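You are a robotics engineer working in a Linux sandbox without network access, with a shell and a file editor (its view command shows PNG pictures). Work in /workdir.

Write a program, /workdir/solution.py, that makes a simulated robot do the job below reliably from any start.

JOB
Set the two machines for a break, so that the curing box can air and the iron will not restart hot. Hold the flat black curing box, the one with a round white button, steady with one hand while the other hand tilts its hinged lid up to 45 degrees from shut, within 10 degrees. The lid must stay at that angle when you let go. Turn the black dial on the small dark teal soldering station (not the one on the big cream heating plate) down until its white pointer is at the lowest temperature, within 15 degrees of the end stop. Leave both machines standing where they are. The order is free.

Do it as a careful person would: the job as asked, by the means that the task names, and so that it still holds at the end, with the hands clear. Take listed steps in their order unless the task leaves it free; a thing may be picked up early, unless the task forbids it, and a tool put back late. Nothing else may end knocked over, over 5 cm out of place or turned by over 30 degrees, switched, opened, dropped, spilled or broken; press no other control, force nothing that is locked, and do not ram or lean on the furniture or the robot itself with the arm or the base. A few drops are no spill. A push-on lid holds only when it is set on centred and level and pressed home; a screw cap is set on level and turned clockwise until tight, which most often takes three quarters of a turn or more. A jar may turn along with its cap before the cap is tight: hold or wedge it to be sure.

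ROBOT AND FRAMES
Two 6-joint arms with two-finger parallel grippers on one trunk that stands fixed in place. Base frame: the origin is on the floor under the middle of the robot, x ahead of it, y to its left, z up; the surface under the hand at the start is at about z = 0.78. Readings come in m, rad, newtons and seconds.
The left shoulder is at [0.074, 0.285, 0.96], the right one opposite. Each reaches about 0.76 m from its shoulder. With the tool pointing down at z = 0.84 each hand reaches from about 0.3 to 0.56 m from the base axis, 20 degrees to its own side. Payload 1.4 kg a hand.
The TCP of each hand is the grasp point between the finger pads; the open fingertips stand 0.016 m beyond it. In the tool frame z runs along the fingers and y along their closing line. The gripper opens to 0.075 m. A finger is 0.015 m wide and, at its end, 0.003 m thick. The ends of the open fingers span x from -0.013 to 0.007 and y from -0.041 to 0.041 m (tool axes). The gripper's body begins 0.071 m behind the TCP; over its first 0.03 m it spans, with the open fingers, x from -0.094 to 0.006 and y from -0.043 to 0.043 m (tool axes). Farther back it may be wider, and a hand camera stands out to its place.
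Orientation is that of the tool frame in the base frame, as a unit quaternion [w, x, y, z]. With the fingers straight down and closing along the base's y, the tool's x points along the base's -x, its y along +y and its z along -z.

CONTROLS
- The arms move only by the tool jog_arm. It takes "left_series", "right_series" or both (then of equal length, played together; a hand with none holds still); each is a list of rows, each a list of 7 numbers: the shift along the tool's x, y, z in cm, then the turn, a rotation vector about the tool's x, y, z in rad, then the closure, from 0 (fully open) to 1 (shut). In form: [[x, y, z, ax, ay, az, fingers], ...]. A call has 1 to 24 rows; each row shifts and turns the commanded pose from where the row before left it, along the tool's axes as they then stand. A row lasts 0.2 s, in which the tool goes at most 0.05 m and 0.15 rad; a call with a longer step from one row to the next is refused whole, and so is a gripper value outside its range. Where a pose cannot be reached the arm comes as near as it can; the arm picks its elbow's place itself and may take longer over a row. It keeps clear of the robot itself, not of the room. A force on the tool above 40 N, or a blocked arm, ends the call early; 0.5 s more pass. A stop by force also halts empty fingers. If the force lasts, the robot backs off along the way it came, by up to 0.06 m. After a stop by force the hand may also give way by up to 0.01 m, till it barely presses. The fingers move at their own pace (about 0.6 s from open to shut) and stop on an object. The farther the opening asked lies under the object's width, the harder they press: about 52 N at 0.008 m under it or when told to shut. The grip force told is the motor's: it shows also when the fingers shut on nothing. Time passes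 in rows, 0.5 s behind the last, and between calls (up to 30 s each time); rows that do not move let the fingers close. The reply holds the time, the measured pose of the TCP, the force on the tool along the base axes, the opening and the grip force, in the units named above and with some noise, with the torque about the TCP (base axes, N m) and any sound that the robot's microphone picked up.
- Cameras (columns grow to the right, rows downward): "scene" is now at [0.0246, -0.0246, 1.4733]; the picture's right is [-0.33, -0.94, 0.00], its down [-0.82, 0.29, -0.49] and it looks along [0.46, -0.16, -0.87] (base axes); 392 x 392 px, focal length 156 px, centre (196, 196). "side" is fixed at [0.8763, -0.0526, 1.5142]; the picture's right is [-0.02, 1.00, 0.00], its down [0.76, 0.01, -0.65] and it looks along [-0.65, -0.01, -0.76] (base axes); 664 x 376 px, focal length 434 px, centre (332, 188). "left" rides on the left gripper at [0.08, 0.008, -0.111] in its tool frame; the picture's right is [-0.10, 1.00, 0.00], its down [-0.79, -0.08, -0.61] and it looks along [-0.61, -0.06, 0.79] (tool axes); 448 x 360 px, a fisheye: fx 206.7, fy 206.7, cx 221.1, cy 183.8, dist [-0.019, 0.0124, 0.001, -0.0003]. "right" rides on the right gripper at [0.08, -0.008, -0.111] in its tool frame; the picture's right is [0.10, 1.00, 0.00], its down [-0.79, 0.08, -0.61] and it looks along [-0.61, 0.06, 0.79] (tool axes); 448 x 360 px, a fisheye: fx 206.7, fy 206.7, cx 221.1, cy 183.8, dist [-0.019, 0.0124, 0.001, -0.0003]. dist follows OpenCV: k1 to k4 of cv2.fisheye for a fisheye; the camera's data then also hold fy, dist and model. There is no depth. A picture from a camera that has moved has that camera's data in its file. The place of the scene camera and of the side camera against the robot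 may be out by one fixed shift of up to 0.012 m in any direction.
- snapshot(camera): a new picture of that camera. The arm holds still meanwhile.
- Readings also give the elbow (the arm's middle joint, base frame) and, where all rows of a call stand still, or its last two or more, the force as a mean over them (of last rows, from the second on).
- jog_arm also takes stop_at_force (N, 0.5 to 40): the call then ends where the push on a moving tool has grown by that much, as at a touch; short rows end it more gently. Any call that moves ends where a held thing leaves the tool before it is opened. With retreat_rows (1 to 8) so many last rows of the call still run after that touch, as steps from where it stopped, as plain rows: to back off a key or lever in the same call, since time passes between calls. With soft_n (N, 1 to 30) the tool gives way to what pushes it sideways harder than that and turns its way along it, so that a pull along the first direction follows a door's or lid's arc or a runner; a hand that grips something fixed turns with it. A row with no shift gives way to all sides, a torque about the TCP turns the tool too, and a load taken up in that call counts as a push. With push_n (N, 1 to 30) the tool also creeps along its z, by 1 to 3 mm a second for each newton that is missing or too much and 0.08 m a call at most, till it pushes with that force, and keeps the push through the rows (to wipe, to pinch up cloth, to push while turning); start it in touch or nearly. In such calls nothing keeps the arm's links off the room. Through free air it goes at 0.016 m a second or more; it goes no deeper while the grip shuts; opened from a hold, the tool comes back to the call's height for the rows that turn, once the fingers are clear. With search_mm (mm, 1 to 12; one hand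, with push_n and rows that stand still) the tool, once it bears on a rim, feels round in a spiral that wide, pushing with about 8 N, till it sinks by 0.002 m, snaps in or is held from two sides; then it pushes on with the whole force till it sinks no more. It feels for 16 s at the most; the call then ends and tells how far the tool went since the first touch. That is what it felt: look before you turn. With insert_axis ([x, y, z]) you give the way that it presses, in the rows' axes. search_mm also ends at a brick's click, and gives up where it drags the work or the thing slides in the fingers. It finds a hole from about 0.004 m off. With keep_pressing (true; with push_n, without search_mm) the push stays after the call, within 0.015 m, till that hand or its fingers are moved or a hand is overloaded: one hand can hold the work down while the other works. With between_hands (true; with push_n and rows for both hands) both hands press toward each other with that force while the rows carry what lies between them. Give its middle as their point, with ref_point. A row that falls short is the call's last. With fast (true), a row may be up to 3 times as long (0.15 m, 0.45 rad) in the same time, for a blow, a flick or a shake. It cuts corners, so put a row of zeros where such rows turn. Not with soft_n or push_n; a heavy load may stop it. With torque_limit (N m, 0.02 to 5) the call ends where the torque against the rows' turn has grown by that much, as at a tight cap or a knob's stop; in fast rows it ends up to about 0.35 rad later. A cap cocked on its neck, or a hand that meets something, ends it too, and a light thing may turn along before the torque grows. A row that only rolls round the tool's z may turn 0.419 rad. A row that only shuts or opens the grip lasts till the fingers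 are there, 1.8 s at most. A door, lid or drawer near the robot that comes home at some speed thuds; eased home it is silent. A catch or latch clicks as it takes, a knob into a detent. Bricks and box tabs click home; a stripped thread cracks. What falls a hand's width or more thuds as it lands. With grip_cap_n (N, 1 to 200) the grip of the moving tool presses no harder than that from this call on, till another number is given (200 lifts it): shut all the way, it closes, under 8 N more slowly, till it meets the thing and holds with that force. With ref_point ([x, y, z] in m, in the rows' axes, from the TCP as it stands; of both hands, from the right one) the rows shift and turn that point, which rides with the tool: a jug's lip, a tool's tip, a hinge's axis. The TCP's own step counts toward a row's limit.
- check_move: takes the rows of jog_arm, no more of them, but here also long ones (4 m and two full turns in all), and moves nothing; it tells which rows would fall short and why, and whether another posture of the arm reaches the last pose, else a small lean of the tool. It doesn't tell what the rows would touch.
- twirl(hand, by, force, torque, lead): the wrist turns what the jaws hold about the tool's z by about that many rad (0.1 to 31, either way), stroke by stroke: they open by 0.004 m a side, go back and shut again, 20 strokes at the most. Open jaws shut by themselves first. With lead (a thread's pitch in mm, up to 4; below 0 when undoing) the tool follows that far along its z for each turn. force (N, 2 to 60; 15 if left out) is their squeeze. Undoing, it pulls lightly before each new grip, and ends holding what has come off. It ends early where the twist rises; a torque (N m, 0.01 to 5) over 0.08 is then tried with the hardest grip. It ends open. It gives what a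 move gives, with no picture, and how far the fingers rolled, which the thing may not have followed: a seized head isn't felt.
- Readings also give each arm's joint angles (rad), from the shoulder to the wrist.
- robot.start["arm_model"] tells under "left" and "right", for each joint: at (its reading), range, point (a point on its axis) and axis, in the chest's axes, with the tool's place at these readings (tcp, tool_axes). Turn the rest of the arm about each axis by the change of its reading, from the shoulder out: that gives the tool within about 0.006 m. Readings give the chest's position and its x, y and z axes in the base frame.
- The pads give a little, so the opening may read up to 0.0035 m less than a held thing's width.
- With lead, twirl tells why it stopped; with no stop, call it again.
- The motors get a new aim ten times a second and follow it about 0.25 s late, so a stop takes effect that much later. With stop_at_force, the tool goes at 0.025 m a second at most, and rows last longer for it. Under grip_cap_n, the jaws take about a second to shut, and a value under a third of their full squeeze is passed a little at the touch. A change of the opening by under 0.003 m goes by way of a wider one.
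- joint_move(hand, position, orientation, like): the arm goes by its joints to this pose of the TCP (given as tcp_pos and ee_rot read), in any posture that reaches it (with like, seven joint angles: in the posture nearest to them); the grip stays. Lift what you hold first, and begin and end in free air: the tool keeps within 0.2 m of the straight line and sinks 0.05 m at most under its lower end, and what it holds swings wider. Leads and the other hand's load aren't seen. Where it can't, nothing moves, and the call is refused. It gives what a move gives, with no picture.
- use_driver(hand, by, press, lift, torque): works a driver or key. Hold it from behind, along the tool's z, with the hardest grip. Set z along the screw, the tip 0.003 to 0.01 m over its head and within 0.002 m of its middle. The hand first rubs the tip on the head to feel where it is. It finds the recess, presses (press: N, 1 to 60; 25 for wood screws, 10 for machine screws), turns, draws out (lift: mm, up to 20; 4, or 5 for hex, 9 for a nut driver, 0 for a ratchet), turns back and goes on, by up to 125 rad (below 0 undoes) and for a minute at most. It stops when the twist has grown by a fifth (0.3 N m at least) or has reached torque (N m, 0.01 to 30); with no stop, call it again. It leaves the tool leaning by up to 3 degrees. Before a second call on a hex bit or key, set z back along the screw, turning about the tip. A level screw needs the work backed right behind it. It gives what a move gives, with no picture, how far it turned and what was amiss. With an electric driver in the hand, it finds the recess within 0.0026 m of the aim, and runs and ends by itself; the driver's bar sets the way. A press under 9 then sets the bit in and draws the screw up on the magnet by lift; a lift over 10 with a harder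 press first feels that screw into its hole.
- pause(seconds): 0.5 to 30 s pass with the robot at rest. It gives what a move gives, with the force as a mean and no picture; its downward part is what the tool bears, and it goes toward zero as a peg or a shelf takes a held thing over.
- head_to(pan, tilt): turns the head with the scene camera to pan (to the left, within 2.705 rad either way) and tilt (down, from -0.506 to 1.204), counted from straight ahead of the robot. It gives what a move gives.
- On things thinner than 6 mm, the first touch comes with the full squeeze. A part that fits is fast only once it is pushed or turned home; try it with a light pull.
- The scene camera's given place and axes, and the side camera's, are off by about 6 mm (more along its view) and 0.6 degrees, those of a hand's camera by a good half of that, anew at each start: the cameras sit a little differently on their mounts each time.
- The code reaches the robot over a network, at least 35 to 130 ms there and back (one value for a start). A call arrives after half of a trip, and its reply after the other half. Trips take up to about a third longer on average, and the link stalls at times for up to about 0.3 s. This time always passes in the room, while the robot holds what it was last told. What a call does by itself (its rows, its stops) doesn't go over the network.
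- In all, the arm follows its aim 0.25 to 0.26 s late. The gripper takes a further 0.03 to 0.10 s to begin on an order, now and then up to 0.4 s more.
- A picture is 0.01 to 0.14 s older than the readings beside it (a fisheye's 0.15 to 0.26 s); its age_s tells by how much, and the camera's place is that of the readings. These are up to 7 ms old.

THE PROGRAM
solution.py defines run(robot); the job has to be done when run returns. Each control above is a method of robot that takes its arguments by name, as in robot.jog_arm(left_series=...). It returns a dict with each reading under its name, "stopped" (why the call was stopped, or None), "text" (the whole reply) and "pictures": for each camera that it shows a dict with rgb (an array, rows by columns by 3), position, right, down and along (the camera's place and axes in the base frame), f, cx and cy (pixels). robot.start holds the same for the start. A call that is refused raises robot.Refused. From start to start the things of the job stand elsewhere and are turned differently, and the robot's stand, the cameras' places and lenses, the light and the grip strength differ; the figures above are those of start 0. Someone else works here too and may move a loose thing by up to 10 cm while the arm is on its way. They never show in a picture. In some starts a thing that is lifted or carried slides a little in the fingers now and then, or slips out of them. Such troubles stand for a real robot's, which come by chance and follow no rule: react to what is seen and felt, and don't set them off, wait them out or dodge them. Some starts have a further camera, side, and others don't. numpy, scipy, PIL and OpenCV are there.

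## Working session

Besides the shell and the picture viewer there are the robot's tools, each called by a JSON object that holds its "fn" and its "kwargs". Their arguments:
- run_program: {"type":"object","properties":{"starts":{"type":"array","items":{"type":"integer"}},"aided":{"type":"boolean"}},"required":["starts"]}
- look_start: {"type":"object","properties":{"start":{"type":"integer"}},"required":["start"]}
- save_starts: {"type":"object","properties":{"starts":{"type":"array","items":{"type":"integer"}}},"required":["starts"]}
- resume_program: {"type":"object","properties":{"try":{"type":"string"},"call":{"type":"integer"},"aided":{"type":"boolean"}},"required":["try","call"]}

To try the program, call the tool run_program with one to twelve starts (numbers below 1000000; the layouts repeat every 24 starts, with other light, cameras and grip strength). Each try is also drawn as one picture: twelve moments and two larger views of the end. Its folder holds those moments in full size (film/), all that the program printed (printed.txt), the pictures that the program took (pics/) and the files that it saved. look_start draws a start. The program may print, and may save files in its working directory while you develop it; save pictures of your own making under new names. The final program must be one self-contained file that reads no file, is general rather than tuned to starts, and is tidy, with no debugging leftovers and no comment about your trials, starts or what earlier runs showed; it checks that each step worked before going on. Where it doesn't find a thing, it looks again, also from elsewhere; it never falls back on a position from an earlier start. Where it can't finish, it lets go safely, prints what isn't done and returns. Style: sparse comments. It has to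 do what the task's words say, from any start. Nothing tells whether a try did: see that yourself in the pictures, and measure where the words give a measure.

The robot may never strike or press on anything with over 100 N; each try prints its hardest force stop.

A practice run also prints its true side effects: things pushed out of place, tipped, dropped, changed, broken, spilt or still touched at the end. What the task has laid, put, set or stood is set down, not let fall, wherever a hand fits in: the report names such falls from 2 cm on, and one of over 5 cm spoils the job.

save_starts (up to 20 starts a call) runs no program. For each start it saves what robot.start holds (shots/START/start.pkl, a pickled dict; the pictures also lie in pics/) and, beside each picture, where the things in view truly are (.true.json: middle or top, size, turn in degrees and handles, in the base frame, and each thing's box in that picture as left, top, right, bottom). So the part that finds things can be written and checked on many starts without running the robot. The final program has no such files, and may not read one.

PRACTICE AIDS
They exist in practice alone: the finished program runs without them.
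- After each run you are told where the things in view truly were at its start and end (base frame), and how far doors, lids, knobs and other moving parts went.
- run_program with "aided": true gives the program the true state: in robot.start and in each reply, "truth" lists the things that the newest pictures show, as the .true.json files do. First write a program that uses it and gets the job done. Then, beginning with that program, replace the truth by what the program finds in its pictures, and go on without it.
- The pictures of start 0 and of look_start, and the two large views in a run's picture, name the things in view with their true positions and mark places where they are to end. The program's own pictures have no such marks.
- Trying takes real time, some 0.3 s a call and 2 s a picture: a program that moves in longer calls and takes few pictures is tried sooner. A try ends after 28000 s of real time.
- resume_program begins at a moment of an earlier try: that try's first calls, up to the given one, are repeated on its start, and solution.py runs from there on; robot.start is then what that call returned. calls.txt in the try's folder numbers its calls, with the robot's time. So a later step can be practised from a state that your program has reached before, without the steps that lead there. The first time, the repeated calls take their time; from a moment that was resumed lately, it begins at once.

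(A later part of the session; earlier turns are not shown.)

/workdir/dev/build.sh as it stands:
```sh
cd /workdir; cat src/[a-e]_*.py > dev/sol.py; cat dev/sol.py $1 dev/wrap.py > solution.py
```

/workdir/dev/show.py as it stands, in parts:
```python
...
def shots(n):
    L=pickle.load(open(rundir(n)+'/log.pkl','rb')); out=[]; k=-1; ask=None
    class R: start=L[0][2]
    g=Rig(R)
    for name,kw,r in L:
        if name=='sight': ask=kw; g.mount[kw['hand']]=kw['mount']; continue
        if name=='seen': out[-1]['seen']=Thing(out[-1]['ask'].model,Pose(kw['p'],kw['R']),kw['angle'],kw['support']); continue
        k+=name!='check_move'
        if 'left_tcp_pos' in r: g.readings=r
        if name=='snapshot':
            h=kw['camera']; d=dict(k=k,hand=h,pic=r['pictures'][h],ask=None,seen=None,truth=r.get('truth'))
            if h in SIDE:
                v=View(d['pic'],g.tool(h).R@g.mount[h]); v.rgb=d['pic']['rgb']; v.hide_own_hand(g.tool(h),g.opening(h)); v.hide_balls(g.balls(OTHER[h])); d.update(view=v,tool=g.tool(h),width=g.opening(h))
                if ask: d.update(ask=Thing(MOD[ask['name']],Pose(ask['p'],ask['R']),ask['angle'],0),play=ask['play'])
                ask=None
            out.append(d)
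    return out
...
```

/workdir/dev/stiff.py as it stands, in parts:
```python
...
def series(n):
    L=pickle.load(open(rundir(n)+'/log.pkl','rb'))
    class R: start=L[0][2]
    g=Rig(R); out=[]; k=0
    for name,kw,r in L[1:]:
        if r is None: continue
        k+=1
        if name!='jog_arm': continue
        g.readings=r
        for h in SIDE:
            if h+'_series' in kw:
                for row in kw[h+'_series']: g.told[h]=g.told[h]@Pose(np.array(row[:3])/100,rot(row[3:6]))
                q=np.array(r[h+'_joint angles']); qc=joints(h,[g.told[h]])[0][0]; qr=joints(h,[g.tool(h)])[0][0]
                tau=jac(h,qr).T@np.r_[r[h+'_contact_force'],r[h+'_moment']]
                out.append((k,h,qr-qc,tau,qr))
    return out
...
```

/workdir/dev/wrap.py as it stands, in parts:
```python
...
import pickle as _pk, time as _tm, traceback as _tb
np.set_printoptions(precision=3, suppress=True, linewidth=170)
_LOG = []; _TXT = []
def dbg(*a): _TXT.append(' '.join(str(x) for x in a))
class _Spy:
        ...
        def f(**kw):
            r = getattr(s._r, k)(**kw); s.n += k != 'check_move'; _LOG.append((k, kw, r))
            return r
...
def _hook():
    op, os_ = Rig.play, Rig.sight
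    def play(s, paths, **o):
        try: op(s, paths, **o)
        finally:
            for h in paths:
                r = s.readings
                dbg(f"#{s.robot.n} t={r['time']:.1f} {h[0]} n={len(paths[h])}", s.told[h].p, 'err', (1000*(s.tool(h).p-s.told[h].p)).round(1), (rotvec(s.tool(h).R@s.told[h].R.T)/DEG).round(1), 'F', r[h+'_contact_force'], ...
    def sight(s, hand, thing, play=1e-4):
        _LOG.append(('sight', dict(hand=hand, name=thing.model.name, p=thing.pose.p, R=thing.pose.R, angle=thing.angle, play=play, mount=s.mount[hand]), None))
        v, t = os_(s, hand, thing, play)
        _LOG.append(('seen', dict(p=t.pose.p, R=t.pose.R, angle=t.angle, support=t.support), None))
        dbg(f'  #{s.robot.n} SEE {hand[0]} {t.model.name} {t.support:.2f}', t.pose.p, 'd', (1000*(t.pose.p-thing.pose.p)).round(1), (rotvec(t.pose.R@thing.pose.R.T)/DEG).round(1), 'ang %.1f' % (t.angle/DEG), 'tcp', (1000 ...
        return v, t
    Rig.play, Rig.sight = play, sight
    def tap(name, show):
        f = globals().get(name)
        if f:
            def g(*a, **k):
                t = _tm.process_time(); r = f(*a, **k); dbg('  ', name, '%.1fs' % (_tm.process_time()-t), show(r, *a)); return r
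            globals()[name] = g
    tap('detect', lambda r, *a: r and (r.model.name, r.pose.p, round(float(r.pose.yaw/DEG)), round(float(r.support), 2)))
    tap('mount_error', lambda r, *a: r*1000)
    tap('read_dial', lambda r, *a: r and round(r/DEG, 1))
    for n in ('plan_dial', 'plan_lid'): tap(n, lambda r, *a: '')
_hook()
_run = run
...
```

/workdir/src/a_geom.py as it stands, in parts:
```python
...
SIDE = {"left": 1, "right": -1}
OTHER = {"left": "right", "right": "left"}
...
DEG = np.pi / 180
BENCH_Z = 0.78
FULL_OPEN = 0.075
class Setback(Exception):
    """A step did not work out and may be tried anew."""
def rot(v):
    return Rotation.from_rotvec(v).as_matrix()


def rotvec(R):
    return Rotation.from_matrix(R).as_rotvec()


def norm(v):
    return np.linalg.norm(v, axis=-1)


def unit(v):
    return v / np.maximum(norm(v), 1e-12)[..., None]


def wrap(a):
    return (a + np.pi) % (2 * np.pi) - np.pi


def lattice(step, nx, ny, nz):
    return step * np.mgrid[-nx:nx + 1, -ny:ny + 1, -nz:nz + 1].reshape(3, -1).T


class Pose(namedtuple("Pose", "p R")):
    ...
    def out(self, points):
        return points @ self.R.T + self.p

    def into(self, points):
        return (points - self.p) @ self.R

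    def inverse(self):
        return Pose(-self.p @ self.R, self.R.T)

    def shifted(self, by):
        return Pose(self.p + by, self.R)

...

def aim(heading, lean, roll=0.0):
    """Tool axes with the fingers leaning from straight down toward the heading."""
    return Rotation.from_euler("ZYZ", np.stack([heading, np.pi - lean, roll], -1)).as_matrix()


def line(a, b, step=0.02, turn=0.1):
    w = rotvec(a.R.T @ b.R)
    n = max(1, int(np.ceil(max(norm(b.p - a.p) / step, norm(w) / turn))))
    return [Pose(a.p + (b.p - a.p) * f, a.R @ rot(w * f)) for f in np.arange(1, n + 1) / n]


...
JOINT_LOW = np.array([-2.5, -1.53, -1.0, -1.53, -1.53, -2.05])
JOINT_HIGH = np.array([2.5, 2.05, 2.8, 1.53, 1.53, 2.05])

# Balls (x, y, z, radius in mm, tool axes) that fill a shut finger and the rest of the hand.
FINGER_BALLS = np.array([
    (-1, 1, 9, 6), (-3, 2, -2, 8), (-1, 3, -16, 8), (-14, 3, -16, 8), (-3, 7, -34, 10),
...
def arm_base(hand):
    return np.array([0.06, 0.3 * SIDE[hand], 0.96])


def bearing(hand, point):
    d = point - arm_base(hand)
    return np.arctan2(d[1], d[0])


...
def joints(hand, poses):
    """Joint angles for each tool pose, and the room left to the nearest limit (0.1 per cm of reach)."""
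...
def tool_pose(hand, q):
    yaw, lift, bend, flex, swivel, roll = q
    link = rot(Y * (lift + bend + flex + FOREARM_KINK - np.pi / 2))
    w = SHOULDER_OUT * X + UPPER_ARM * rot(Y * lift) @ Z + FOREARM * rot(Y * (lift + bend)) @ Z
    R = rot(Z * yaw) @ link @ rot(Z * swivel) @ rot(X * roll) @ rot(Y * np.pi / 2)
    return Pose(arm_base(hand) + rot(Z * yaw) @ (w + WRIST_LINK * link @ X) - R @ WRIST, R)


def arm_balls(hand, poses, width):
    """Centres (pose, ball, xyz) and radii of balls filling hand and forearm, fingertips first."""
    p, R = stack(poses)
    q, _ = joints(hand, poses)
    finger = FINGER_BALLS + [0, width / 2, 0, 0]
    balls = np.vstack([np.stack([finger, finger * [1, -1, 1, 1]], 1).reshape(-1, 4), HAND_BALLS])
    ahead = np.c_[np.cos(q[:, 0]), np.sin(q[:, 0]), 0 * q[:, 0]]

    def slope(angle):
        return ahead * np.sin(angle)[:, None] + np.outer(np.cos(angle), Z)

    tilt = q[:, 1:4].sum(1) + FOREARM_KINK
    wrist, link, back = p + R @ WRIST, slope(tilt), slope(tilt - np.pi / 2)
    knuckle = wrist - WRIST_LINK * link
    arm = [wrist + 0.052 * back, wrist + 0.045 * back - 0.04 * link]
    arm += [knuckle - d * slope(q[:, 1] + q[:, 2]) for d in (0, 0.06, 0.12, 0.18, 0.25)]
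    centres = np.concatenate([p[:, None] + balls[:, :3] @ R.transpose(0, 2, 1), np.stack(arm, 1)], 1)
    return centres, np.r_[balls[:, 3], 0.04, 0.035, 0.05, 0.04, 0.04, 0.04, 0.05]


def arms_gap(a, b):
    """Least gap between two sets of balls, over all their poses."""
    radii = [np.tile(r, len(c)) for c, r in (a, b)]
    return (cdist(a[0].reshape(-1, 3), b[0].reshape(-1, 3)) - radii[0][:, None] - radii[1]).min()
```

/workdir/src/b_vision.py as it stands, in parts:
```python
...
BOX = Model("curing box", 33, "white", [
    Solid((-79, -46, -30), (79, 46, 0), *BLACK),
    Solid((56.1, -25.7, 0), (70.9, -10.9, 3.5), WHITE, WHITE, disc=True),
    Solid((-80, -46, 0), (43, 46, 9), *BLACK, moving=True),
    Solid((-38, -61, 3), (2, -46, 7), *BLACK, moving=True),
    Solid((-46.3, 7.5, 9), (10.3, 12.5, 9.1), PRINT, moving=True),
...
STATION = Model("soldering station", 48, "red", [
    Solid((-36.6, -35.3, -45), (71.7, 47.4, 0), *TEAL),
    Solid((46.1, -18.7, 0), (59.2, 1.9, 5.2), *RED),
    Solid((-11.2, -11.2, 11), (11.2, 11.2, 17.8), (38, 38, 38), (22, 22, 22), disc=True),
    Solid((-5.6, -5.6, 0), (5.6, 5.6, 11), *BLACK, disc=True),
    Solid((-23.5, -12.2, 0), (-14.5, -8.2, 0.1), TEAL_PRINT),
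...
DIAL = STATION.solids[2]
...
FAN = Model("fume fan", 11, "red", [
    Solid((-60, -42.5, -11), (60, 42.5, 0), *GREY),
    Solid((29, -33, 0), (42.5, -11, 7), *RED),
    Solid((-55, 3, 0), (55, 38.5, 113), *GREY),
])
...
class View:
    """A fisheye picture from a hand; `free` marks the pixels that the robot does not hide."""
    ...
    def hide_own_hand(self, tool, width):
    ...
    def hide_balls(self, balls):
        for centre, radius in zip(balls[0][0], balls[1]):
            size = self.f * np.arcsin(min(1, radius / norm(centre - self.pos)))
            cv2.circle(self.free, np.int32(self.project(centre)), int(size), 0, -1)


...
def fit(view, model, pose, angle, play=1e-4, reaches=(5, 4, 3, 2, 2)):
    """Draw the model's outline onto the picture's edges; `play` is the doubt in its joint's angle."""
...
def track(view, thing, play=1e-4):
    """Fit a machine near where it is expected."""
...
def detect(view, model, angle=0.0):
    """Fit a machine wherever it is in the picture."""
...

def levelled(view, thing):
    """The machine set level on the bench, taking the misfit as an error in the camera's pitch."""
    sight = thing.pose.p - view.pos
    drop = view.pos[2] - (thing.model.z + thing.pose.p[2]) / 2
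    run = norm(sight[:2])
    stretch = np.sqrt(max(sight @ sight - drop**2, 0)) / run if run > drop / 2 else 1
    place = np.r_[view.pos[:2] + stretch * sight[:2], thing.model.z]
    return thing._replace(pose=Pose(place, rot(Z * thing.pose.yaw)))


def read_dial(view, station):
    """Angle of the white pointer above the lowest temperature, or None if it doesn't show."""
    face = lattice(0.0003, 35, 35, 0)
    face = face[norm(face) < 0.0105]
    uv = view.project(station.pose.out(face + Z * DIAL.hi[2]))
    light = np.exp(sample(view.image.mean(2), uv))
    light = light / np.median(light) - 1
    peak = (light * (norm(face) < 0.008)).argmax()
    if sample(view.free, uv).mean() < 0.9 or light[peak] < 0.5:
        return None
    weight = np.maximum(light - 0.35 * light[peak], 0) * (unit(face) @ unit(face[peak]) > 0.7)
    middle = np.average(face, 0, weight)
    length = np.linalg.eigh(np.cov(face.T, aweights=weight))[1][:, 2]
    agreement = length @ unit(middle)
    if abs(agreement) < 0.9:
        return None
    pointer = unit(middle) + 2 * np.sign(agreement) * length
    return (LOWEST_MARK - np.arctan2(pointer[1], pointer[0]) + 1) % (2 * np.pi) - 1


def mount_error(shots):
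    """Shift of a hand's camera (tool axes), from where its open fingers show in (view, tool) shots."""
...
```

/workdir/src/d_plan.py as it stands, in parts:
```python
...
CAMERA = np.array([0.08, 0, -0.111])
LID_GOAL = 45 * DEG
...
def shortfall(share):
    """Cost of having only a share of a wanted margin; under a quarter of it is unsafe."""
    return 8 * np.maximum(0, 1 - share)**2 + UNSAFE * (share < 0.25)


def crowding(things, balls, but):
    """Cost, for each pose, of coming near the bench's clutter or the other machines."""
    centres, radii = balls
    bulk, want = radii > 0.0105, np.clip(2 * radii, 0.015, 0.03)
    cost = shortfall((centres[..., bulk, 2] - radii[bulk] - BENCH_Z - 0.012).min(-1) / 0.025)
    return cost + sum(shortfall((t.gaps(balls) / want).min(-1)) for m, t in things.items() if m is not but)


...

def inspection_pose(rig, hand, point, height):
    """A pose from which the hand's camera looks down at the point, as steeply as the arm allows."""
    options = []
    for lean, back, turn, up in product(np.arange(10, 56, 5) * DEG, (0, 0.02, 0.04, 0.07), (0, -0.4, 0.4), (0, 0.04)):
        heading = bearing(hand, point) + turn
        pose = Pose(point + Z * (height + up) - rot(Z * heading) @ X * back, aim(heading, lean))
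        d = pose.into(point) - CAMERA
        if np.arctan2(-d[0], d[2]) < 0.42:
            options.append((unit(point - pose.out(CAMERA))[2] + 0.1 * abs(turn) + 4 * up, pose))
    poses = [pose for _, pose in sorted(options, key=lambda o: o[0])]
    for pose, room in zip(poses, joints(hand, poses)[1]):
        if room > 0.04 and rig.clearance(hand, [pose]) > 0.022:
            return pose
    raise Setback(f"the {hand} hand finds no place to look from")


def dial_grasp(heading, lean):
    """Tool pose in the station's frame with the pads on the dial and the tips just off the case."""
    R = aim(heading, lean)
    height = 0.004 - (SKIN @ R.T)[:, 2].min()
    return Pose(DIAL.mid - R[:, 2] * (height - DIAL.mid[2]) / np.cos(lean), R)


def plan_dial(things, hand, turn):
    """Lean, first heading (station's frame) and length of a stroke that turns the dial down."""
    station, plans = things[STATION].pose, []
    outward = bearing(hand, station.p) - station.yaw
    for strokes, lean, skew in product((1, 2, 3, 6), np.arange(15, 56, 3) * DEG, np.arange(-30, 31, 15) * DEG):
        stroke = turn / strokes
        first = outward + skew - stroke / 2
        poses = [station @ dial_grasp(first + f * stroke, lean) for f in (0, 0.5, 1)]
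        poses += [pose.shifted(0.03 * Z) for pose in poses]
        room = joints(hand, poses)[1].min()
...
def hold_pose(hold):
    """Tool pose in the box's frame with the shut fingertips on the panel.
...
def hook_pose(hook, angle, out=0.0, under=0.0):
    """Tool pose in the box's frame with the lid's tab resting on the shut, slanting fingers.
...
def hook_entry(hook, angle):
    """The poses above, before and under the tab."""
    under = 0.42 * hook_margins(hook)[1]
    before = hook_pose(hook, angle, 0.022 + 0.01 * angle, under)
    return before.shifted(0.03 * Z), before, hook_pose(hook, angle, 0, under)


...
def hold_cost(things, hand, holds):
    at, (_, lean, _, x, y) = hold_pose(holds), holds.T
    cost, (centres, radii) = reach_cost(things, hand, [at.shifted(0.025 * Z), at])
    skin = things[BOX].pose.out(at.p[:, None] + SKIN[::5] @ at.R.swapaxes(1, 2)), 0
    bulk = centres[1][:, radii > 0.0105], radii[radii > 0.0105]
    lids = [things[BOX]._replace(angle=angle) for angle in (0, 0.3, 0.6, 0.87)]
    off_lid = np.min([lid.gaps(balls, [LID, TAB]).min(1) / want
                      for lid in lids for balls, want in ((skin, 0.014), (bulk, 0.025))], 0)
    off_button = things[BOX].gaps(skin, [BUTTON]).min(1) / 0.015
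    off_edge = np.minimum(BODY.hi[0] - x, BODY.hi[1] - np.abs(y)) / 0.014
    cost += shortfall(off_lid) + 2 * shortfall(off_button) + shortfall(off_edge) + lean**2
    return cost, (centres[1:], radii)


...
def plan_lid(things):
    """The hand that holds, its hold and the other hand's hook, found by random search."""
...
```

```bash
cd /workdir && python - <<'E'
p='src/a_geom.py'; s=open(p).read()
s=s.replace('''JOINT_HIGH = np.array([2.5, 2.05, 2.8, 1.53, 1.53, 2.05])
''','''JOINT_HIGH = np.array([2.5, 2.05, 2.8, 1.53, 1.53, 2.05])
JOINT_STIFFNESS = np.array([80, 80, 80, 10, 10, 10])
TIP = 0.014 * Z
''')
s=s.replace('''def arm_balls(''','''def within_reach(hand, pose):
    """The pose, turned about the fingertips as little as the arm's limits demand."""
    turns = lattice(0.03, 4, 4, 4)
    R = rot(turns[norm(turns).argsort()]) @ pose.R
    p = pose.out(TIP) - R @ TIP
    k = np.minimum(joints(hand, [Pose(p, R)])[1], 0.03).argmax()
    return Pose(p[k], R[k])


def raised(hand, pose, by):
    """The pose lifted, and drawn toward the shoulder as far as the arm's limits demand."""
    inward = -rot(Z * bearing(hand, pose.p)) @ X
    options = [Pose(pose.p + by * Z + back * inward, rot(lean * np.cross(Z, inward)) @ pose.R)
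               for lean in (0, 0.15, 0.3, 0.5) for back in np.linspace(0, by, 5)]
    room = joints(hand, options)[1]
    return options[np.minimum(room, 0.04).argmax()] if by else pose


def pressing(hand, pose, force):
    """The command under which the soft joints push with a force while the tool stays at the pose."""
    q = joints(hand, [pose])[0][0]
    levers = np.array([tool_pose(hand, q + d).out(TIP) - pose.out(TIP) for d in 1e-4 * np.eye(6)]) / 1e-4
    return tool_pose(hand, np.clip(q + levers @ force / JOINT_STIFFNESS, JOINT_LOW + 0.01, JOINT_HIGH - 0.01))


def arm_balls(''')
s=s.replace('''def aim(''','''NO_CHANGE = Pose(np.zeros(3), np.eye(3))


def aim(''')
open(p,'w').write(s)

p='src/b_vision.py'; s=open(p).read()
a=s.index('def levelled'); b=s.index('def read_dial')
s=s[:a]+'''def levelled(view, thing, anchor):
    """The machine set level on the bench, taking the anchor's misfit in height as the camera's pitch."""
    sight = anchor.pose.p - view.pos
    drop = view.pos[2] - (anchor.model.z + anchor.pose.p[2]) / 2
    run = norm(sight[:2])
    stretch = np.sqrt(max(sight @ sight - drop**2, 0)) / run if run > drop / 2 else 1
    place = np.r_[thing.pose.p[:2] + (stretch - 1) * sight[:2], thing.model.z]
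    return thing._replace(pose=Pose(place, rot(Z * thing.pose.yaw)))


def read_lid(view, box):
    """The box fitted anew, with no assumption about its lid."""
    fits = [fit(view, BOX, box.pose, angle, 0.1, (3, 2, 2)) for angle in np.arange(0, 1.6, 0.06)]
    return max(fits, key=lambda f: f.support)


'''+s[b:]
open(p,'w').write(s)

p='src/d_plan.py'; s=open(p).read()
s=s.replace('''    return cost + sum(shortfall((t.gaps(balls) / want).min(-1)) for m, t in things.items() if m is not but)
''','''    for thing in (thing for thing in things.values() if thing.model is not but):
        off_switch = thing.gaps(balls, thing.model.solids[1:2]) / 0.035
        cost += shortfall(np.minimum(thing.gaps(balls) / want, off_switch).min(-1))
    return cost
''')
s=s.replace("shortfall(off_edge) + lean**2","shortfall(off_edge) + lean**2 + (y / 0.05)**2")
a=s.index('def inspection_pose'); b=s.index('def dial_grasp')
s=s[:a]+'''def inspection_pose(rig, hand, point, height):
    """A pose from which the hand's camera looks down at the point, as steeply as the arm allows."""
    options, turns = [], (0, -0.4, 0.4)
    for lean, back, turn, up in product(np.arange(10, 56, 5) * DEG, (0, 0.02, 0.04, 0.07), turns, (0, 0.04, 0.08)):
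        heading = bearing(hand, point) + turn
        pose = Pose(point + Z * (height + up) - rot(Z * heading) @ X * back, aim(heading, lean))
        d = pose.into(point) - CAMERA
        if np.arctan2(-d[0], d[2]) < 0.42:
            unusual = abs(turn - turns[rig.setbacks % 3])
            options.append((unit(point - pose.out(CAMERA))[2] + 0.3 * unusual + 4 * up, pose))
    poses = [pose for _, pose in sorted(options, key=lambda o: o[0])]
    for pose, room in zip(poses, joints(hand, poses)[1]):
        if room > 0.04 and rig.gaps(hand, [pose]).min() > 0.025:
            return pose
    return None


def staging_pose(rig, hand, goal):
    """A pose near the goal that leaves room for the readings' error, with a free line down to it."""
    least, options = np.minimum(rig.gaps(hand, [goal]), 0.02), []
    for offset in lattice(0.025, 2, 2, 2) + 0.075 * Z:
        pose = within_reach(hand, goal.shifted(offset))
        if joints(hand, [pose])[1][0] > 0.02:
            squeeze = max(0, (least - rig.gaps(hand, line(pose, goal))).max())
            cost = np.maximum(0, 0.04 - rig.gaps(hand, [pose])).sum() + 3 * squeeze + 0.2 * norm(offset)
            options.append((cost, pose))
    if not options:
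        raise Setback(f"the {hand} hand finds no way in")
    return min(options, key=lambda o: o[0])[1]


'''+s[b:]
open(p,'w').write(s)
E
cat > src/c_rig.py <<'E'
# ---------------------------------------------------------------- the robot

SURE, LIKELY = 0.48, 0.36


class Rig:
    """The robot, the poses it was last told to take, and the machines as last seen.

    `slip` takes a hand's readings to where that hand is among the machines, and `way_out`
    holds the poses by which each hand that is at work gets back into free air.
    """

    def __init__(self, robot):
        self.robot, self.readings = robot, robot.start
        self.told = {hand: self.tool(hand) for hand in SIDE}
        self.width = dict.fromkeys(SIDE, FULL_OPEN)
        self.mount = dict.fromkeys(SIDE, np.zeros(3))
        self.slip = dict.fromkeys(SIDE, NO_CHANGE)
        self.things, self.way_out = {}, {}
        self.lid_angle, self.setbacks = 0.0, 0

    def tool(self, hand):
        turn = Rotation.from_quat(np.roll(self.readings[hand + "_ee_rot"], -1))
        return Pose(np.array(self.readings[hand + "_tcp_pos"]), turn.as_matrix())

    def opening(self, hand):
        return self.readings[hand + "_grip_width"]

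    def balls(self, hand, poses=None):
        centres, radii = arm_balls(hand, poses or [self.tool(hand)], self.width[hand])
        return self.slip[hand].out(centres), radii

    def gaps(self, hand, path):
        """The arm's least distances on a path from each machine, the bench's clutter and the other arm."""
        balls = self.balls(hand, path)
        bench = (balls[0][..., 2] - balls[1]).min() - BENCH_Z - 0.02
        other = arms_gap(balls, self.balls(OTHER[hand])) - 0.01
        return np.array([thing.gaps(balls).min() for thing in self.things.values()] + [bench, other])

    def play(self, paths, **options):
        """Take each hand in `paths` through its poses, one a row."""
        count = max(map(len, paths.values()))
        for hand, path in paths.items():
            if joints(hand, path)[1].min() < min(0, joints(hand, [self.told[hand]])[1][0]) - 0.015:
                raise Setback(f"the {hand} hand cannot reach that far")
        for first in range(0, count, 24):
            series, ends = {}, {}
            for hand, path in paths.items():
                rows, at = [], self.told[hand]
                for k in range(first, min(count, first + 24)):
                    to = path[min(k, len(path) - 1)]
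                    step, at = at.inverse() @ to, to
                    rows.append(np.r_[100 * step.p, rotvec(step.R), 1 - self.width[hand] / FULL_OPEN].tolist())
                series[hand + "_series"], ends[hand] = rows, at
            try:
                self.readings = self.robot.jog_arm(**series, **options)
            except self.robot.Refused as refusal:
                raise Setback(f"a move was refused ({refusal})") from None
            trouble = self.readings["stopped"] or next((k for k in self.readings if "out of reach" in k), None)
            if trouble:
                self.told.update({hand: self.tool(hand) for hand in paths})
                raise Setback(f"a move ended early ({trouble})")
            self.told.update(ends)

    def move(self, hand, pose, step=0.02):
        self.play({hand: line(self.told[hand], within_reach(hand, pose), step)})

    def settle(self, hand, pose, within=0.002, most=0.028):
        """Move until the reading, which trails the command by up to `most`, is at the pose."""
        for _ in range(6):
            lead = self.told[hand].out(TIP) - self.tool(hand).out(TIP)
            if norm(lead) > most:
                raise Setback(f"something holds the {hand} hand back")
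            self.move(hand, pose.shifted(lead), 0.01)
            if norm(pose.out(TIP) - self.tool(hand).out(TIP)) < within:
                break

    def grip(self, hand, width, **options):
        self.width[hand] = width
        self.play({hand: [self.told[hand]]}, **options)

    def travel(self, hand, goal):
        """Go through free air, by way of higher poses if the direct way is tight."""
        start, ways = self.told[hand], []
        wanted = np.minimum(0.035, self.gaps(hand, [start, goal]) - 0.003)
        for up, down in sorted(product((0, 0.05, 0.12), repeat=2), key=sum):
            a, b = raised(hand, start, up), raised(hand, goal, down)
            path = line(start, a, 0.03) * (up > 0) + sweep(hand, a, b) + line(b, goal) * (down > 0)
            ways.append(((wanted - self.gaps(hand, path)).max(), path))
            if ways[-1][0] <= 0:
                break
        _, path = min(ways, key=lambda w: w[0])
        if np.any(self.gaps(hand, path) < np.minimum(wanted, 0.012)):
            raise Setback(f"no free way for the {hand} hand")
        self.play({hand: path})
        self.slip[hand] = NO_CHANGE

    def withdraw(self):
        """Let go and back out, the hand that came last first."""
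        for hand in reversed(list(self.way_out)):
            if self.width[hand] == 0 and self.opening(hand) > 0.005:
                self.grip(hand, min(FULL_OPEN, self.opening(hand) + 0.027))
            for pose in self.way_out.pop(hand):
                self.move(hand, pose)

    def view(self, hand):
        self.readings = self.robot.pause(seconds=0.5)
        tool, (centres, radii) = self.tool(hand), self.balls(OTHER[hand])
        view = View(self.robot.snapshot(camera=hand)["pictures"][hand], tool.R @ self.mount[hand])
        view.hide_own_hand(tool, self.opening(hand))
        view.hide_balls((self.slip[hand].into(centres), radii))
        return view

    def sight(self, hand, thing, play=1e-4):
        """A new view, and the machine in it in terms of this hand's readings."""
        view = self.view(hand)
        seen = track(view, thing, play)
        if seen.support < SURE:
            seen = max(seen, detect(view, thing.model, thing.angle) or seen, key=lambda f: f.support)
        if seen.support < LIKELY:
            raise Setback(f"lost sight of the {thing.model.name}")
        if norm(seen.pose.p - thing.pose.p) > 0.045 or abs(wrap(seen.pose.yaw - thing.pose.yaw)) > 0.2:
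            raise Setback(f"the {thing.model.name} has been moved")
        self.slip[hand] = self.things[thing.model].pose @ seen.pose.inverse()
        return view, seen


def sweep(hand, start, goal):
    """The way between two poses on which all joints turn evenly."""
    (a, b), _ = joints(hand, [start, goal])
    coarse = [tool_pose(hand, q) for q in np.linspace(a, b, 9)]
    rows = max(max(norm(v.p - u.p) / 0.035, norm(rotvec(u.R.T @ v.R)) / 0.13) for u, v in zip(coarse, coarse[1:]))
    path = [tool_pose(hand, q) for q in np.linspace(a, b, int(8 * rows) + 2)[1:-1]] + [goal]
    return [pose for u, v in zip([start] + path, path) for pose in line(u, v, 0.045, 0.145)]


# ---------------------------------------------------------------- looking around

# Heading (toward the hand's own side), lean and distance from the shoulder.
LOOKOUTS = [(-0.4, 0.45, 0.36), (-0.55, 0.55, 0.47), (-0.1, 0.5, 0.43), (-0.85, 0.35, 0.38), (0.45, 0.45, 0.36)]
PARKED, FACING_WALL = (-0.15, 0.45, 0.3), (-0.4, 1.0, 0.36)


def lookout(hand, heading, lean, out):
    place = arm_base(hand) + rot(Z * heading * SIDE[hand]) @ X * out + 0.07 * Z
    return within_reach(hand, Pose(place, aim(heading * SIDE[hand], lean)))


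def park(rig, hands=SIDE):
    for hand in sorted(hands, key=lambda h: rig.told[h].p[0]):
        if norm(rig.told[hand].p - lookout(hand, *PARKED).p) > 0.01:
            rig.travel(hand, lookout(hand, *PARKED))


def note_machines(rig, views):
    for model, angles in (BOX, {0.0, rig.lid_angle}), (STATION, {0.0}), (FAN, {0.0}):
        fits = [(view, detect(view, model, angle)) for view in views for angle in angles]
        fits = [levelled(view, seen, seen) for view, seen in fits if seen and seen.support > SURE]
        if fits:
            rig.things[model] = max(fits, key=lambda f: f.support)


def wake_up(rig):
    """Lift the hands, find how their cameras sit, and take a first look at the bench."""
    rig.play({hand: line(at, raised(hand, at, max(0, 1.0 - at.p[2])), 0.03) for hand, at in rig.told.items()})
    shots = {hand: [] for hand in SIDE}
    for place in FACING_WALL, LOOKOUTS[0]:
        rig.play({hand: sweep(hand, rig.told[hand], lookout(hand, *place)) for hand in SIDE})
        for hand in SIDE:
            shots[hand].append((rig.view(hand), rig.tool(hand)))
    rig.mount = {hand: mount_error(shots[hand]) for hand in SIDE}
    note_machines(rig, [shots[hand][-1][0] for hand in SIDE])


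def find(rig, model):
    """Look from one place after another until the machine shows."""
    for place in np.roll(LOOKOUTS, -rig.setbacks, 0):
        if model in rig.things:
            break
        views = []
        for hand in SIDE:
            park(rig, [OTHER[hand]])
            rig.width[hand] = FULL_OPEN
            rig.travel(hand, lookout(hand, *place))
            views.append(rig.view(hand))
        note_machines(rig, views)
    if model not in rig.things:
        raise Setback(f"the {model.name} is nowhere to be seen")
    return rig.things[model]


def inspect(rig, thing, hands, height, play=1e-4):
    """Look at a machine from near by, and note anew where it and its neighbours stand."""
    poses = ((hand, inspection_pose(rig, hand, thing.pose.p, height)) for hand in hands)
    hand, pose = next((found for found in poses if found[1]), (None, None))
    if not pose:
        raise Setback(f"the {thing.model.name} is out of reach")
    park(rig, [OTHER[hand]])
    rig.width[hand] = FULL_OPEN
    rig.travel(hand, pose)
    view, seen = rig.sight(hand, thing, play)
    for model, other in rig.things.items():
        expected = other._replace(pose=rig.slip[hand].inverse() @ other.pose)
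        found = seen if model is thing.model else track(view, expected)
        rig.things[model] = levelled(view, found if found.support > SURE else expected, seen)
    rig.slip[hand] = rig.things[thing.model].pose @ seen.pose.inverse()
    return hand, view, seen


E
cat > src/e_job.py <<'E'
# ---------------------------------------------------------------- the job

HOLD_FORCE = 6.0
ROUNDS = 7


def steer(rig, hand, seen, local, within=0.003):
    """Bring the fingertips to a pose in the machine's frame, until a new picture agrees."""
    for _ in range(4):
        rig.settle(hand, seen.pose @ local, 0.6 * within)
        _, seen = rig.sight(hand, seen)
        if norm(seen.pose.into(rig.tool(hand).out(TIP)) - local.out(TIP)) < within:
            return seen
        within += 0.0005
    raise Setback(f"the {hand} hand does not get to its place")


def approach(rig, hand, model, local, within):
    """Come from free air to a pose in the machine's frame, looking on the way."""
    thing = rig.things[model]
    rig.slip[hand] = NO_CHANGE
    stage = staging_pose(rig, hand, thing.pose @ local)
    rig.travel(hand, stage)
    _, seen = rig.sight(hand, thing)
    rig.way_out[hand] = [stage]
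    for pose in line(thing.pose.inverse() @ stage, local, 0.05, 1)[:-1]:
        seen = steer(rig, hand, seen, pose, 0.01)
        rig.way_out[hand].insert(0, seen.pose @ pose)
    seen = steer(rig, hand, seen, local, within)
    rig.way_out[hand].insert(0, seen.pose @ local.shifted(0.01 * Z))
    return seen


def turn_dial_down(rig):
    """One round at the dial; true if it is seen to be down already."""
    station = find(rig, STATION)
    hands = sorted(SIDE, key=lambda h: norm(station.pose.p - arm_base(h)))
    hand, view, station = inspect(rig, station, hands, 0.075)
    angle = read_dial(view, station)
    if angle is None:
        raise Setback("the dial's pointer does not show")
    if angle < 8 * DEG:
        return True
    lean, first, stroke = plan_dial(rig.things, hand, angle + 2 * DEG)
    grasp = dial_grasp(first, lean)
    rig.width[hand] = 0.05
    station = approach(rig, hand, STATION, grasp.shifted(0.02 * Z), 0.005)
    station = steer(rig, hand, station, grasp)
    rig.grip(hand, 0, grip_cap_n=18)
    if abs(rig.opening(hand) - 2 * DIAL.half[0]) > 0.005:
        rig.grip(hand, 0.05)
        raise Setback("the fingers missed the dial")
    at, told = rig.tool(hand), rig.told[hand]
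    arm = at.R @ grasp.into(DIAL.mid)
    turns = rot(np.outer(np.linspace(0, stroke, int(stroke / 0.07) + 2)[1:], station.pose.R[:, 2]))
    try:
        rig.play({hand: [within_reach(hand, Pose(told.p + arm - R @ arm, R @ told.R)) for R in turns]})
    finally:
        rig.way_out[hand] = [rig.tool(hand).shifted(0.05 * Z)]
    return False


def press_panel(rig, hand, hold):
    """Pin the box down with the shut fingertips, well off its button."""
    at = hold_pose(hold)
    box = approach(rig, hand, BOX, at.shifted(0.028 * Z), 0.005)
    box = steer(rig, hand, box, at.shifted(0.013 * Z))
    rig.settle(hand, box.pose @ at.shifted(0.003 * Z))
    touching = within_reach(hand, rig.told[hand].shifted(-0.003 * Z))
    rig.way_out[hand].insert(0, touching)
    rig.play({hand: [pressing(hand, touching, -force * Z) for force in np.linspace(0, HOLD_FORCE, 8)]})
    if norm(box.pose.into(rig.tool(hand).out(TIP)) - at.out(TIP)) > 0.014:
        raise Setback("the holding fingers slid off the curing box")


def lift_lid(rig, hand, hook):
    """Slide the shut fingers under the lid's tab and carry it along its arc, watching the lid."""
    held_at = rig.tool(OTHER[hand]).p
    above, before, under = hook_entry(hook, rig.lid_angle)
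    box = approach(rig, hand, BOX, above, 0.005)
    stage = rig.way_out[hand][-1]
    box = steer(rig, hand, box, before)
    rig.way_out[hand].insert(0, rig.told[hand])
    rig.settle(hand, box.pose @ Pose((before.p + under.p) / 2, under.R))
    box = steer(rig, hand, box, under)
    angle = rig.lid_angle
    while angle < LID_GOAL - 3 * DEG or box.angle < LID_GOAL - 2.5 * DEG and angle < LID_GOAL + 4 * DEG:
        if norm(rig.tool(OTHER[hand]).p - held_at) > 0.012:
            raise Setback("the holding fingers slid off the curing box")
        angle = min(angle + np.clip(LID_GOAL - box.angle, 2 * DEG, 13 * DEG), LID_GOAL + 5 * DEG)
        clear = box.pose @ hook_entry(hook, angle)[1]
        rig.way_out[hand] = [clear, Pose(np.maximum(stage.p, [-1, -1, clear.p[2] + 0.02]), stage.R)]
        rig.settle(hand, box.pose @ hook_pose(hook, angle), 0.004, 0.05)
        _, box = rig.sight(hand, box._replace(angle=angle), 0.25)
        note_lid(rig, box)
        if box.angle < angle - 10 * DEG:
            raise Setback("the lid does not follow the fingers")


def note_lid(rig, box):
    rig.lid_angle = box.angle if box.angle > 3 * DEG else 0.0
    rig.things[BOX] = rig.things[BOX]._replace(angle=rig.lid_angle)


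def tilt_lid(rig):
    """One round at the box; true if its lid is seen to stand right already."""
    box = find(rig, BOX)
    hands = sorted(SIDE, key=lambda h: box.pose.into(arm_base(h))[1])
    _, view, box = inspect(rig, box, hands, 0.14, 0.2 if box.angle else 1e-4)
    note_lid(rig, read_lid(view, box))
    if abs(rig.lid_angle - LID_GOAL) < 7 * DEG:
        return True
    if rig.lid_angle > LID_GOAL:
        raise Setback("the lid stands too far open")
    holder, hold, hook = plan_lid(rig.things)
    rig.width = dict.fromkeys(SIDE, 0.0)
    park(rig, [OTHER[holder]])
    press_panel(rig, holder, hold)
    lift_lid(rig, OTHER[holder], hook)
    return False


def clear_hands(rig):
    for action in rig.withdraw, rig.withdraw, lambda: park(rig), lambda: park(rig):
        try:
            action()
        except Setback as setback:
            print(f"While clearing the hands: {setback}.")


def see_to(rig, model, work):
    """Repeat a piece of work until it is seen to be done; gives the reason if it never is."""
    reason = "it does not stay as set"
    for _ in range(ROUNDS):
        try:
            if work(rig):
                return None
            rig.withdraw()
        except Setback as setback:
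            reason = setback
            rig.setbacks += 1
            clear_hands(rig)
            rig.things.pop(model, None)
    return reason


def run(robot):
    rig = Rig(robot)
    wake_up(rig)
    for model, work, aim_ in (STATION, turn_dial_down, "turning the dial down"), (BOX, tilt_lid, "tilting the lid"):
        reason = see_to(rig, model, work)
        if reason:
            print(f"Not done: {aim_}, because {reason}.")
    clear_hands(rig)
E
python - <<'E'
p='/workdir/dev/wrap.py'; s=open(p).read()
s=s.replace("""    for n in ('plan_dial', 'plan_lid'): tap(n, lambda r, *a: '')
""","""    tap('read_lid', lambda r, *a: (round(r.angle/DEG, 1), round(r.support, 2)))
    tap('plan_dial', lambda r, *a: np.array(r)/DEG)
    tap('plan_lid', lambda r, *a: (_LOG.append(('plan', dict(plan=r, things={m.name: (t.pose.p, t.pose.R) for m, t in a[0].items()}), None)), r)[1])
    tap('staging_pose', lambda r, *a: r.p - a[2].p)
    tap('inspect', lambda r, *a: [(m.name[:4], t.pose.p[:2], round(float(t.pose.yaw/DEG)), round(float(t.support), 2)) for m, t in a[0].things.items()])
    oi = Setback.__init__
    def init(s, *a): oi(s, *a); dbg('SETBACK', *a)
    Setback.__init__ = init
""").replace("s.tool(hand).p)).round(1))\n        return","s.tool(hand).out(TIP))).round(1))\n        return")
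s=s.replace("np.set_printoptions(precision=3, suppress=True, linewidth=170)","np.set_printoptions(precision=3, suppress=True, linewidth=170, legacy='1.25')")
open(p,'w').write(s)
p='/workdir/dev/show.py'; s=open(p).read()
s=s.replace("        k+=name!='check_move'\n","        if r is None: continue\n        k+=name!='check_move'\n").replace("v.hide_balls(g.balls(OTHER[h]))","g.width={x:g.opening(x) for x in SIDE}; v.hide_balls(g.balls(OTHER[h]))")
open(p,'w').write(s)
E
bash dev/build.sh; python -c "import solution"; wc -l src/*
```

```text
  195 src/a_geom.py
  383 src/b_vision.py
  209 src/c_rig.py
  198 src/d_plan.py
  154 src/e_job.py
 1139 total
```

{"fn": "run_program", "kwargs": {"starts": [27,35]}}

```text
start 27: the program ran to its end; ended at 305 s after 238 calls; force stops 0; side effects: none; picture: runs/006_start27/film.png
truly, at the start (base frame, m): UV curing box middle [0.557, -0.047, 0.799], turned 1.0 degrees; curing box lid middle [0.541, -0.049, 0.82], turned to -0.0 degrees (shut 0.0, open 100.0); temperature dial middle [0.614, 0.083, 0.839], turned to 70.0 degrees (shut 0.0, open 240.0); heating plate dial middle [0.355, -0.365, 0.836], turned to 0.0 degrees (shut 0.0, open 240.0); charging board middle [0.353, 0.414, 0.781], turned -28.0 degrees; white supply lead middle [0.401, 0.53, 0.844]; blue phone mainboard middle [0.325, 0.27, 0.79], turned -73.0 degrees; scorched rubber block middle [0.409, 0.345, 0.787], turned 0.0 degrees; long rubber block middle [0.417, 0.375, 0.787], turned 0.0 degrees; tan supply lead middle [0.415, 0.528, 0.845]; loudspeaker module middle [0.396, 0.446, 0.785], turned -28.0 degrees; copper heat spreader middle [0.388, 0.457, 0.78], turned -12.0 degrees; red supply lead middle [0.388, 0.54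, 0.832]; beige supply lead middle [0.409, 0.538, 0.84]; heating plate switch middle [0.357, -0.432, 0.827], turned to -12.0 degrees (shut -12.0, open 12.0); phone back cover middle [0.398, 0.469, 0.784], turned -121.0 degrees
truly, at the end (base frame, m): UV curing box middle [0.56, -0.029, 0.799], turned -9.0 degrees; curing box lid middle [0.548, -0.009, 0.857], turned to 52.2 degrees (shut 0.0, open 100.0); temperature dial middle [0.617, 0.093, 0.839], turned to 0.0 degrees (shut 0.0, open 240.0); heating plate dial middle [0.355, -0.365, 0.836], turned to 0.0 degrees (shut 0.0, open 240.0); blue phone mainboard middle [0.325, 0.27, 0.79], turned -73.0 degrees; red soldering pad middle [0.372, 0.22, 0.785], turned -92.0 degrees; key flex strip middle [0.408, 0.203, 0.788], turned -42.0 degrees; silicone work mat middle [0.415, 0.234, 0.784], turned -92.0 degrees; tweezers arm middle [0.411, 0.173, 0.793], turned to -0.0 degrees (shut 0.0, open 5.0); tin heat shield middle [0.392, 0.173, 0.788], turned -90.0 degrees; curved tweezers middle [0.413, 0.182, 0.792], turned -55.0 degrees; earpiece speaker middle [0.457, 0.256, 0.789], turned -66.0 degrees; scorched rubber block middle [0.409, 0.345, 0.787], turned 0.0 degrees; soldering iron middle [0.321, 0.153, 0.795], turned -101.0 degrees; white earbud middle [0.47, 0.269, 0.791], turned -102.0 degrees; opened neckband module middle [0.478, 0.216, 0.791], turned -57.0 degrees
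truly, parts that move: curing box lid turns from 0 (shut) to 100 (open) degrees: -0 at the start, -0 to 53.1 on the way, 52.2 at the end; temperature dial turns from 0 (shut) to 240 (open) degrees: 70 at the start, 0 to 70 on the way, 0 at the end; heating plate dial turns from 0 (shut) to 240 (open) degrees: 0 at the start, 0 to 0 on the way, 0 at the end; heating plate switch turns from -12 (shut) to 12 (open) degrees: -12 at the start, -12 to -12 on the way, -12 at the end; tweezers arm turns from 0 (shut) to 5 (open) degrees: -0 at the start, -0 to -0 on the way, -0 at the end; left mat lid turns from 0 (shut) to 130 (open) degrees: -0 at the start, -0 to -0 on the way, -0 at the end; middle mat lid turns from 0 (shut) to 130 (open) degrees: -0 at the start, -0 to -0 on the way, -0 at the end; soldering station switch turns from -12 (shut) to 12 (open) degrees: -12 at the start, -12 to -12 on the way, -12 at the end

start 35: the program ran to its end; ended at 179 s after 129 calls; force stops 0; side effects: none; picture: runs/006_start35/film.png
truly, at the start (base frame, m): UV curing box middle [0.549, -0.069, 0.799], turned -67.0 degrees; curing box lid middle [0.541, -0.053, 0.819], turned to -0.0 degrees (shut 0.0, open 100.0); temperature dial middle [0.614, 0.083, 0.839], turned to 70.0 degrees (shut 0.0, open 240.0); heating plate dial middle [0.355, -0.365, 0.836], turned to 0.0 degrees (shut 0.0, open 240.0); soldering iron middle [0.321, 0.153, 0.795], turned -101.0 degrees; small black phone middle [0.361, 0.037, 0.784], turned -86.0 degrees; wide rubber offcut middle [0.39, 0.096, 0.785], turned 0.0 degrees; heating plate switch middle [0.357, -0.432, 0.827], turned to -12.0 degrees (shut -12.0, open 12.0); flat file middle [0.412, 0.098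, 0.789], turned -83.0 degrees; tin heat shield middle [0.392, 0.173, 0.788], turned -90.0 degrees; tweezers arm middle [0.411, 0.173, 0.793], turned to -0.0 degrees (shut 0.0, open 5.0); red precision screwdriver middle [0.448, 0.093, 0.793], turned -97.0 degrees; curved tweezers middle [0.413, 0.182, 0.792], turned -55.0 degrees; screen heating plate middle [0.45, -0.39, 0.806], turned -90.0 degrees; paper warranty label middle [0.459, 0.014, 0.781], its own corners [[0.441, 0.027, 0.78], [0.46, -0.008, 0.78], [0.477, 0.001, 0.78], [0.458, 0.036, 0.78]], 100% lying open; red soldering pad middle [0.372, 0.22, 0.785], turned -92.0 degrees
truly, at the end (base frame, m): UV curing box middle [0.553, -0.071, 0.799], turned -68.0 degrees; curing box lid middle [0.561, -0.049, 0.854], turned to 48.9 degrees (shut 0.0, open 100.0); temperature dial middle [0.613, 0.083, 0.839], turned to 0.0 degrees (shut 0.0, open 240.0); heating plate dial middle [0.355, -0.365, 0.836], turned to 0.0 degrees (shut 0.0, open 240.0); blue phone mainboard middle [0.325, 0.27, 0.79], turned -73.0 degrees; red soldering pad middle [0.372, 0.22, 0.785], turned -92.0 degrees; tweezers arm middle [0.411, 0.173, 0.793], turned to -0.0 degrees (shut 0.0, open 5.0); silicone work mat middle [0.415, 0.234, 0.784], turned -92.0 degrees; tin heat shield middle [0.392, 0.173, 0.788], turned -90.0 degrees; curved tweezers middle [0.413, 0.182, 0.792], turned -55.0 degrees; soldering iron middle [0.321, 0.153, 0.795], turned -101.0 degrees; scorched rubber block middle [0.409, 0.345, 0.787], turned 0.0 degrees; white earbud middle [0.47, 0.269, 0.791], turned -102.0 degrees; small lithium cell middle [0.441, 0.169, 0.79], turned -140.0 degrees; opened neckband module middle [0.478, 0.216, 0.791], turned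 -57.0 degrees; long rubber block middle [0.417, 0.375, 0.787], turned 0.0 degrees
truly, parts that move: curing box lid turns from 0 (shut) to 100 (open) degrees: -0 at the start, -0 to 51.1 on the way, 48.9 at the end; temperature dial turns from 0 (shut) to 240 (open) degrees: 70 at the start, -0 to 70 on the way, 0 at the end; heating plate dial turns from 0 (shut) to 240 (open) degrees: 0 at the start, 0 to 0 on the way, 0 at the end; heating plate switch turns from -12 (shut) to 12 (open) degrees: -12 at the start, -12 to -12 on the way, -12 at the end; tweezers arm turns from 0 (shut) to 5 (open) degrees: -0 at the start, -0 to -0 on the way, -0 at the end; left mat lid turns from 0 (shut) to 130 (open) degrees: -0 at the start, -0 to -0 on the way, -0 at the end; middle mat lid turns from 0 (shut) to 130 (open) degrees: -0 at the start, -0 to -0 on the way, -0 at the end; soldering station switch turns from -12 (shut) to 12 (open) degrees: -12 at the start, -12 to -12 on the way, -12 at the end
```

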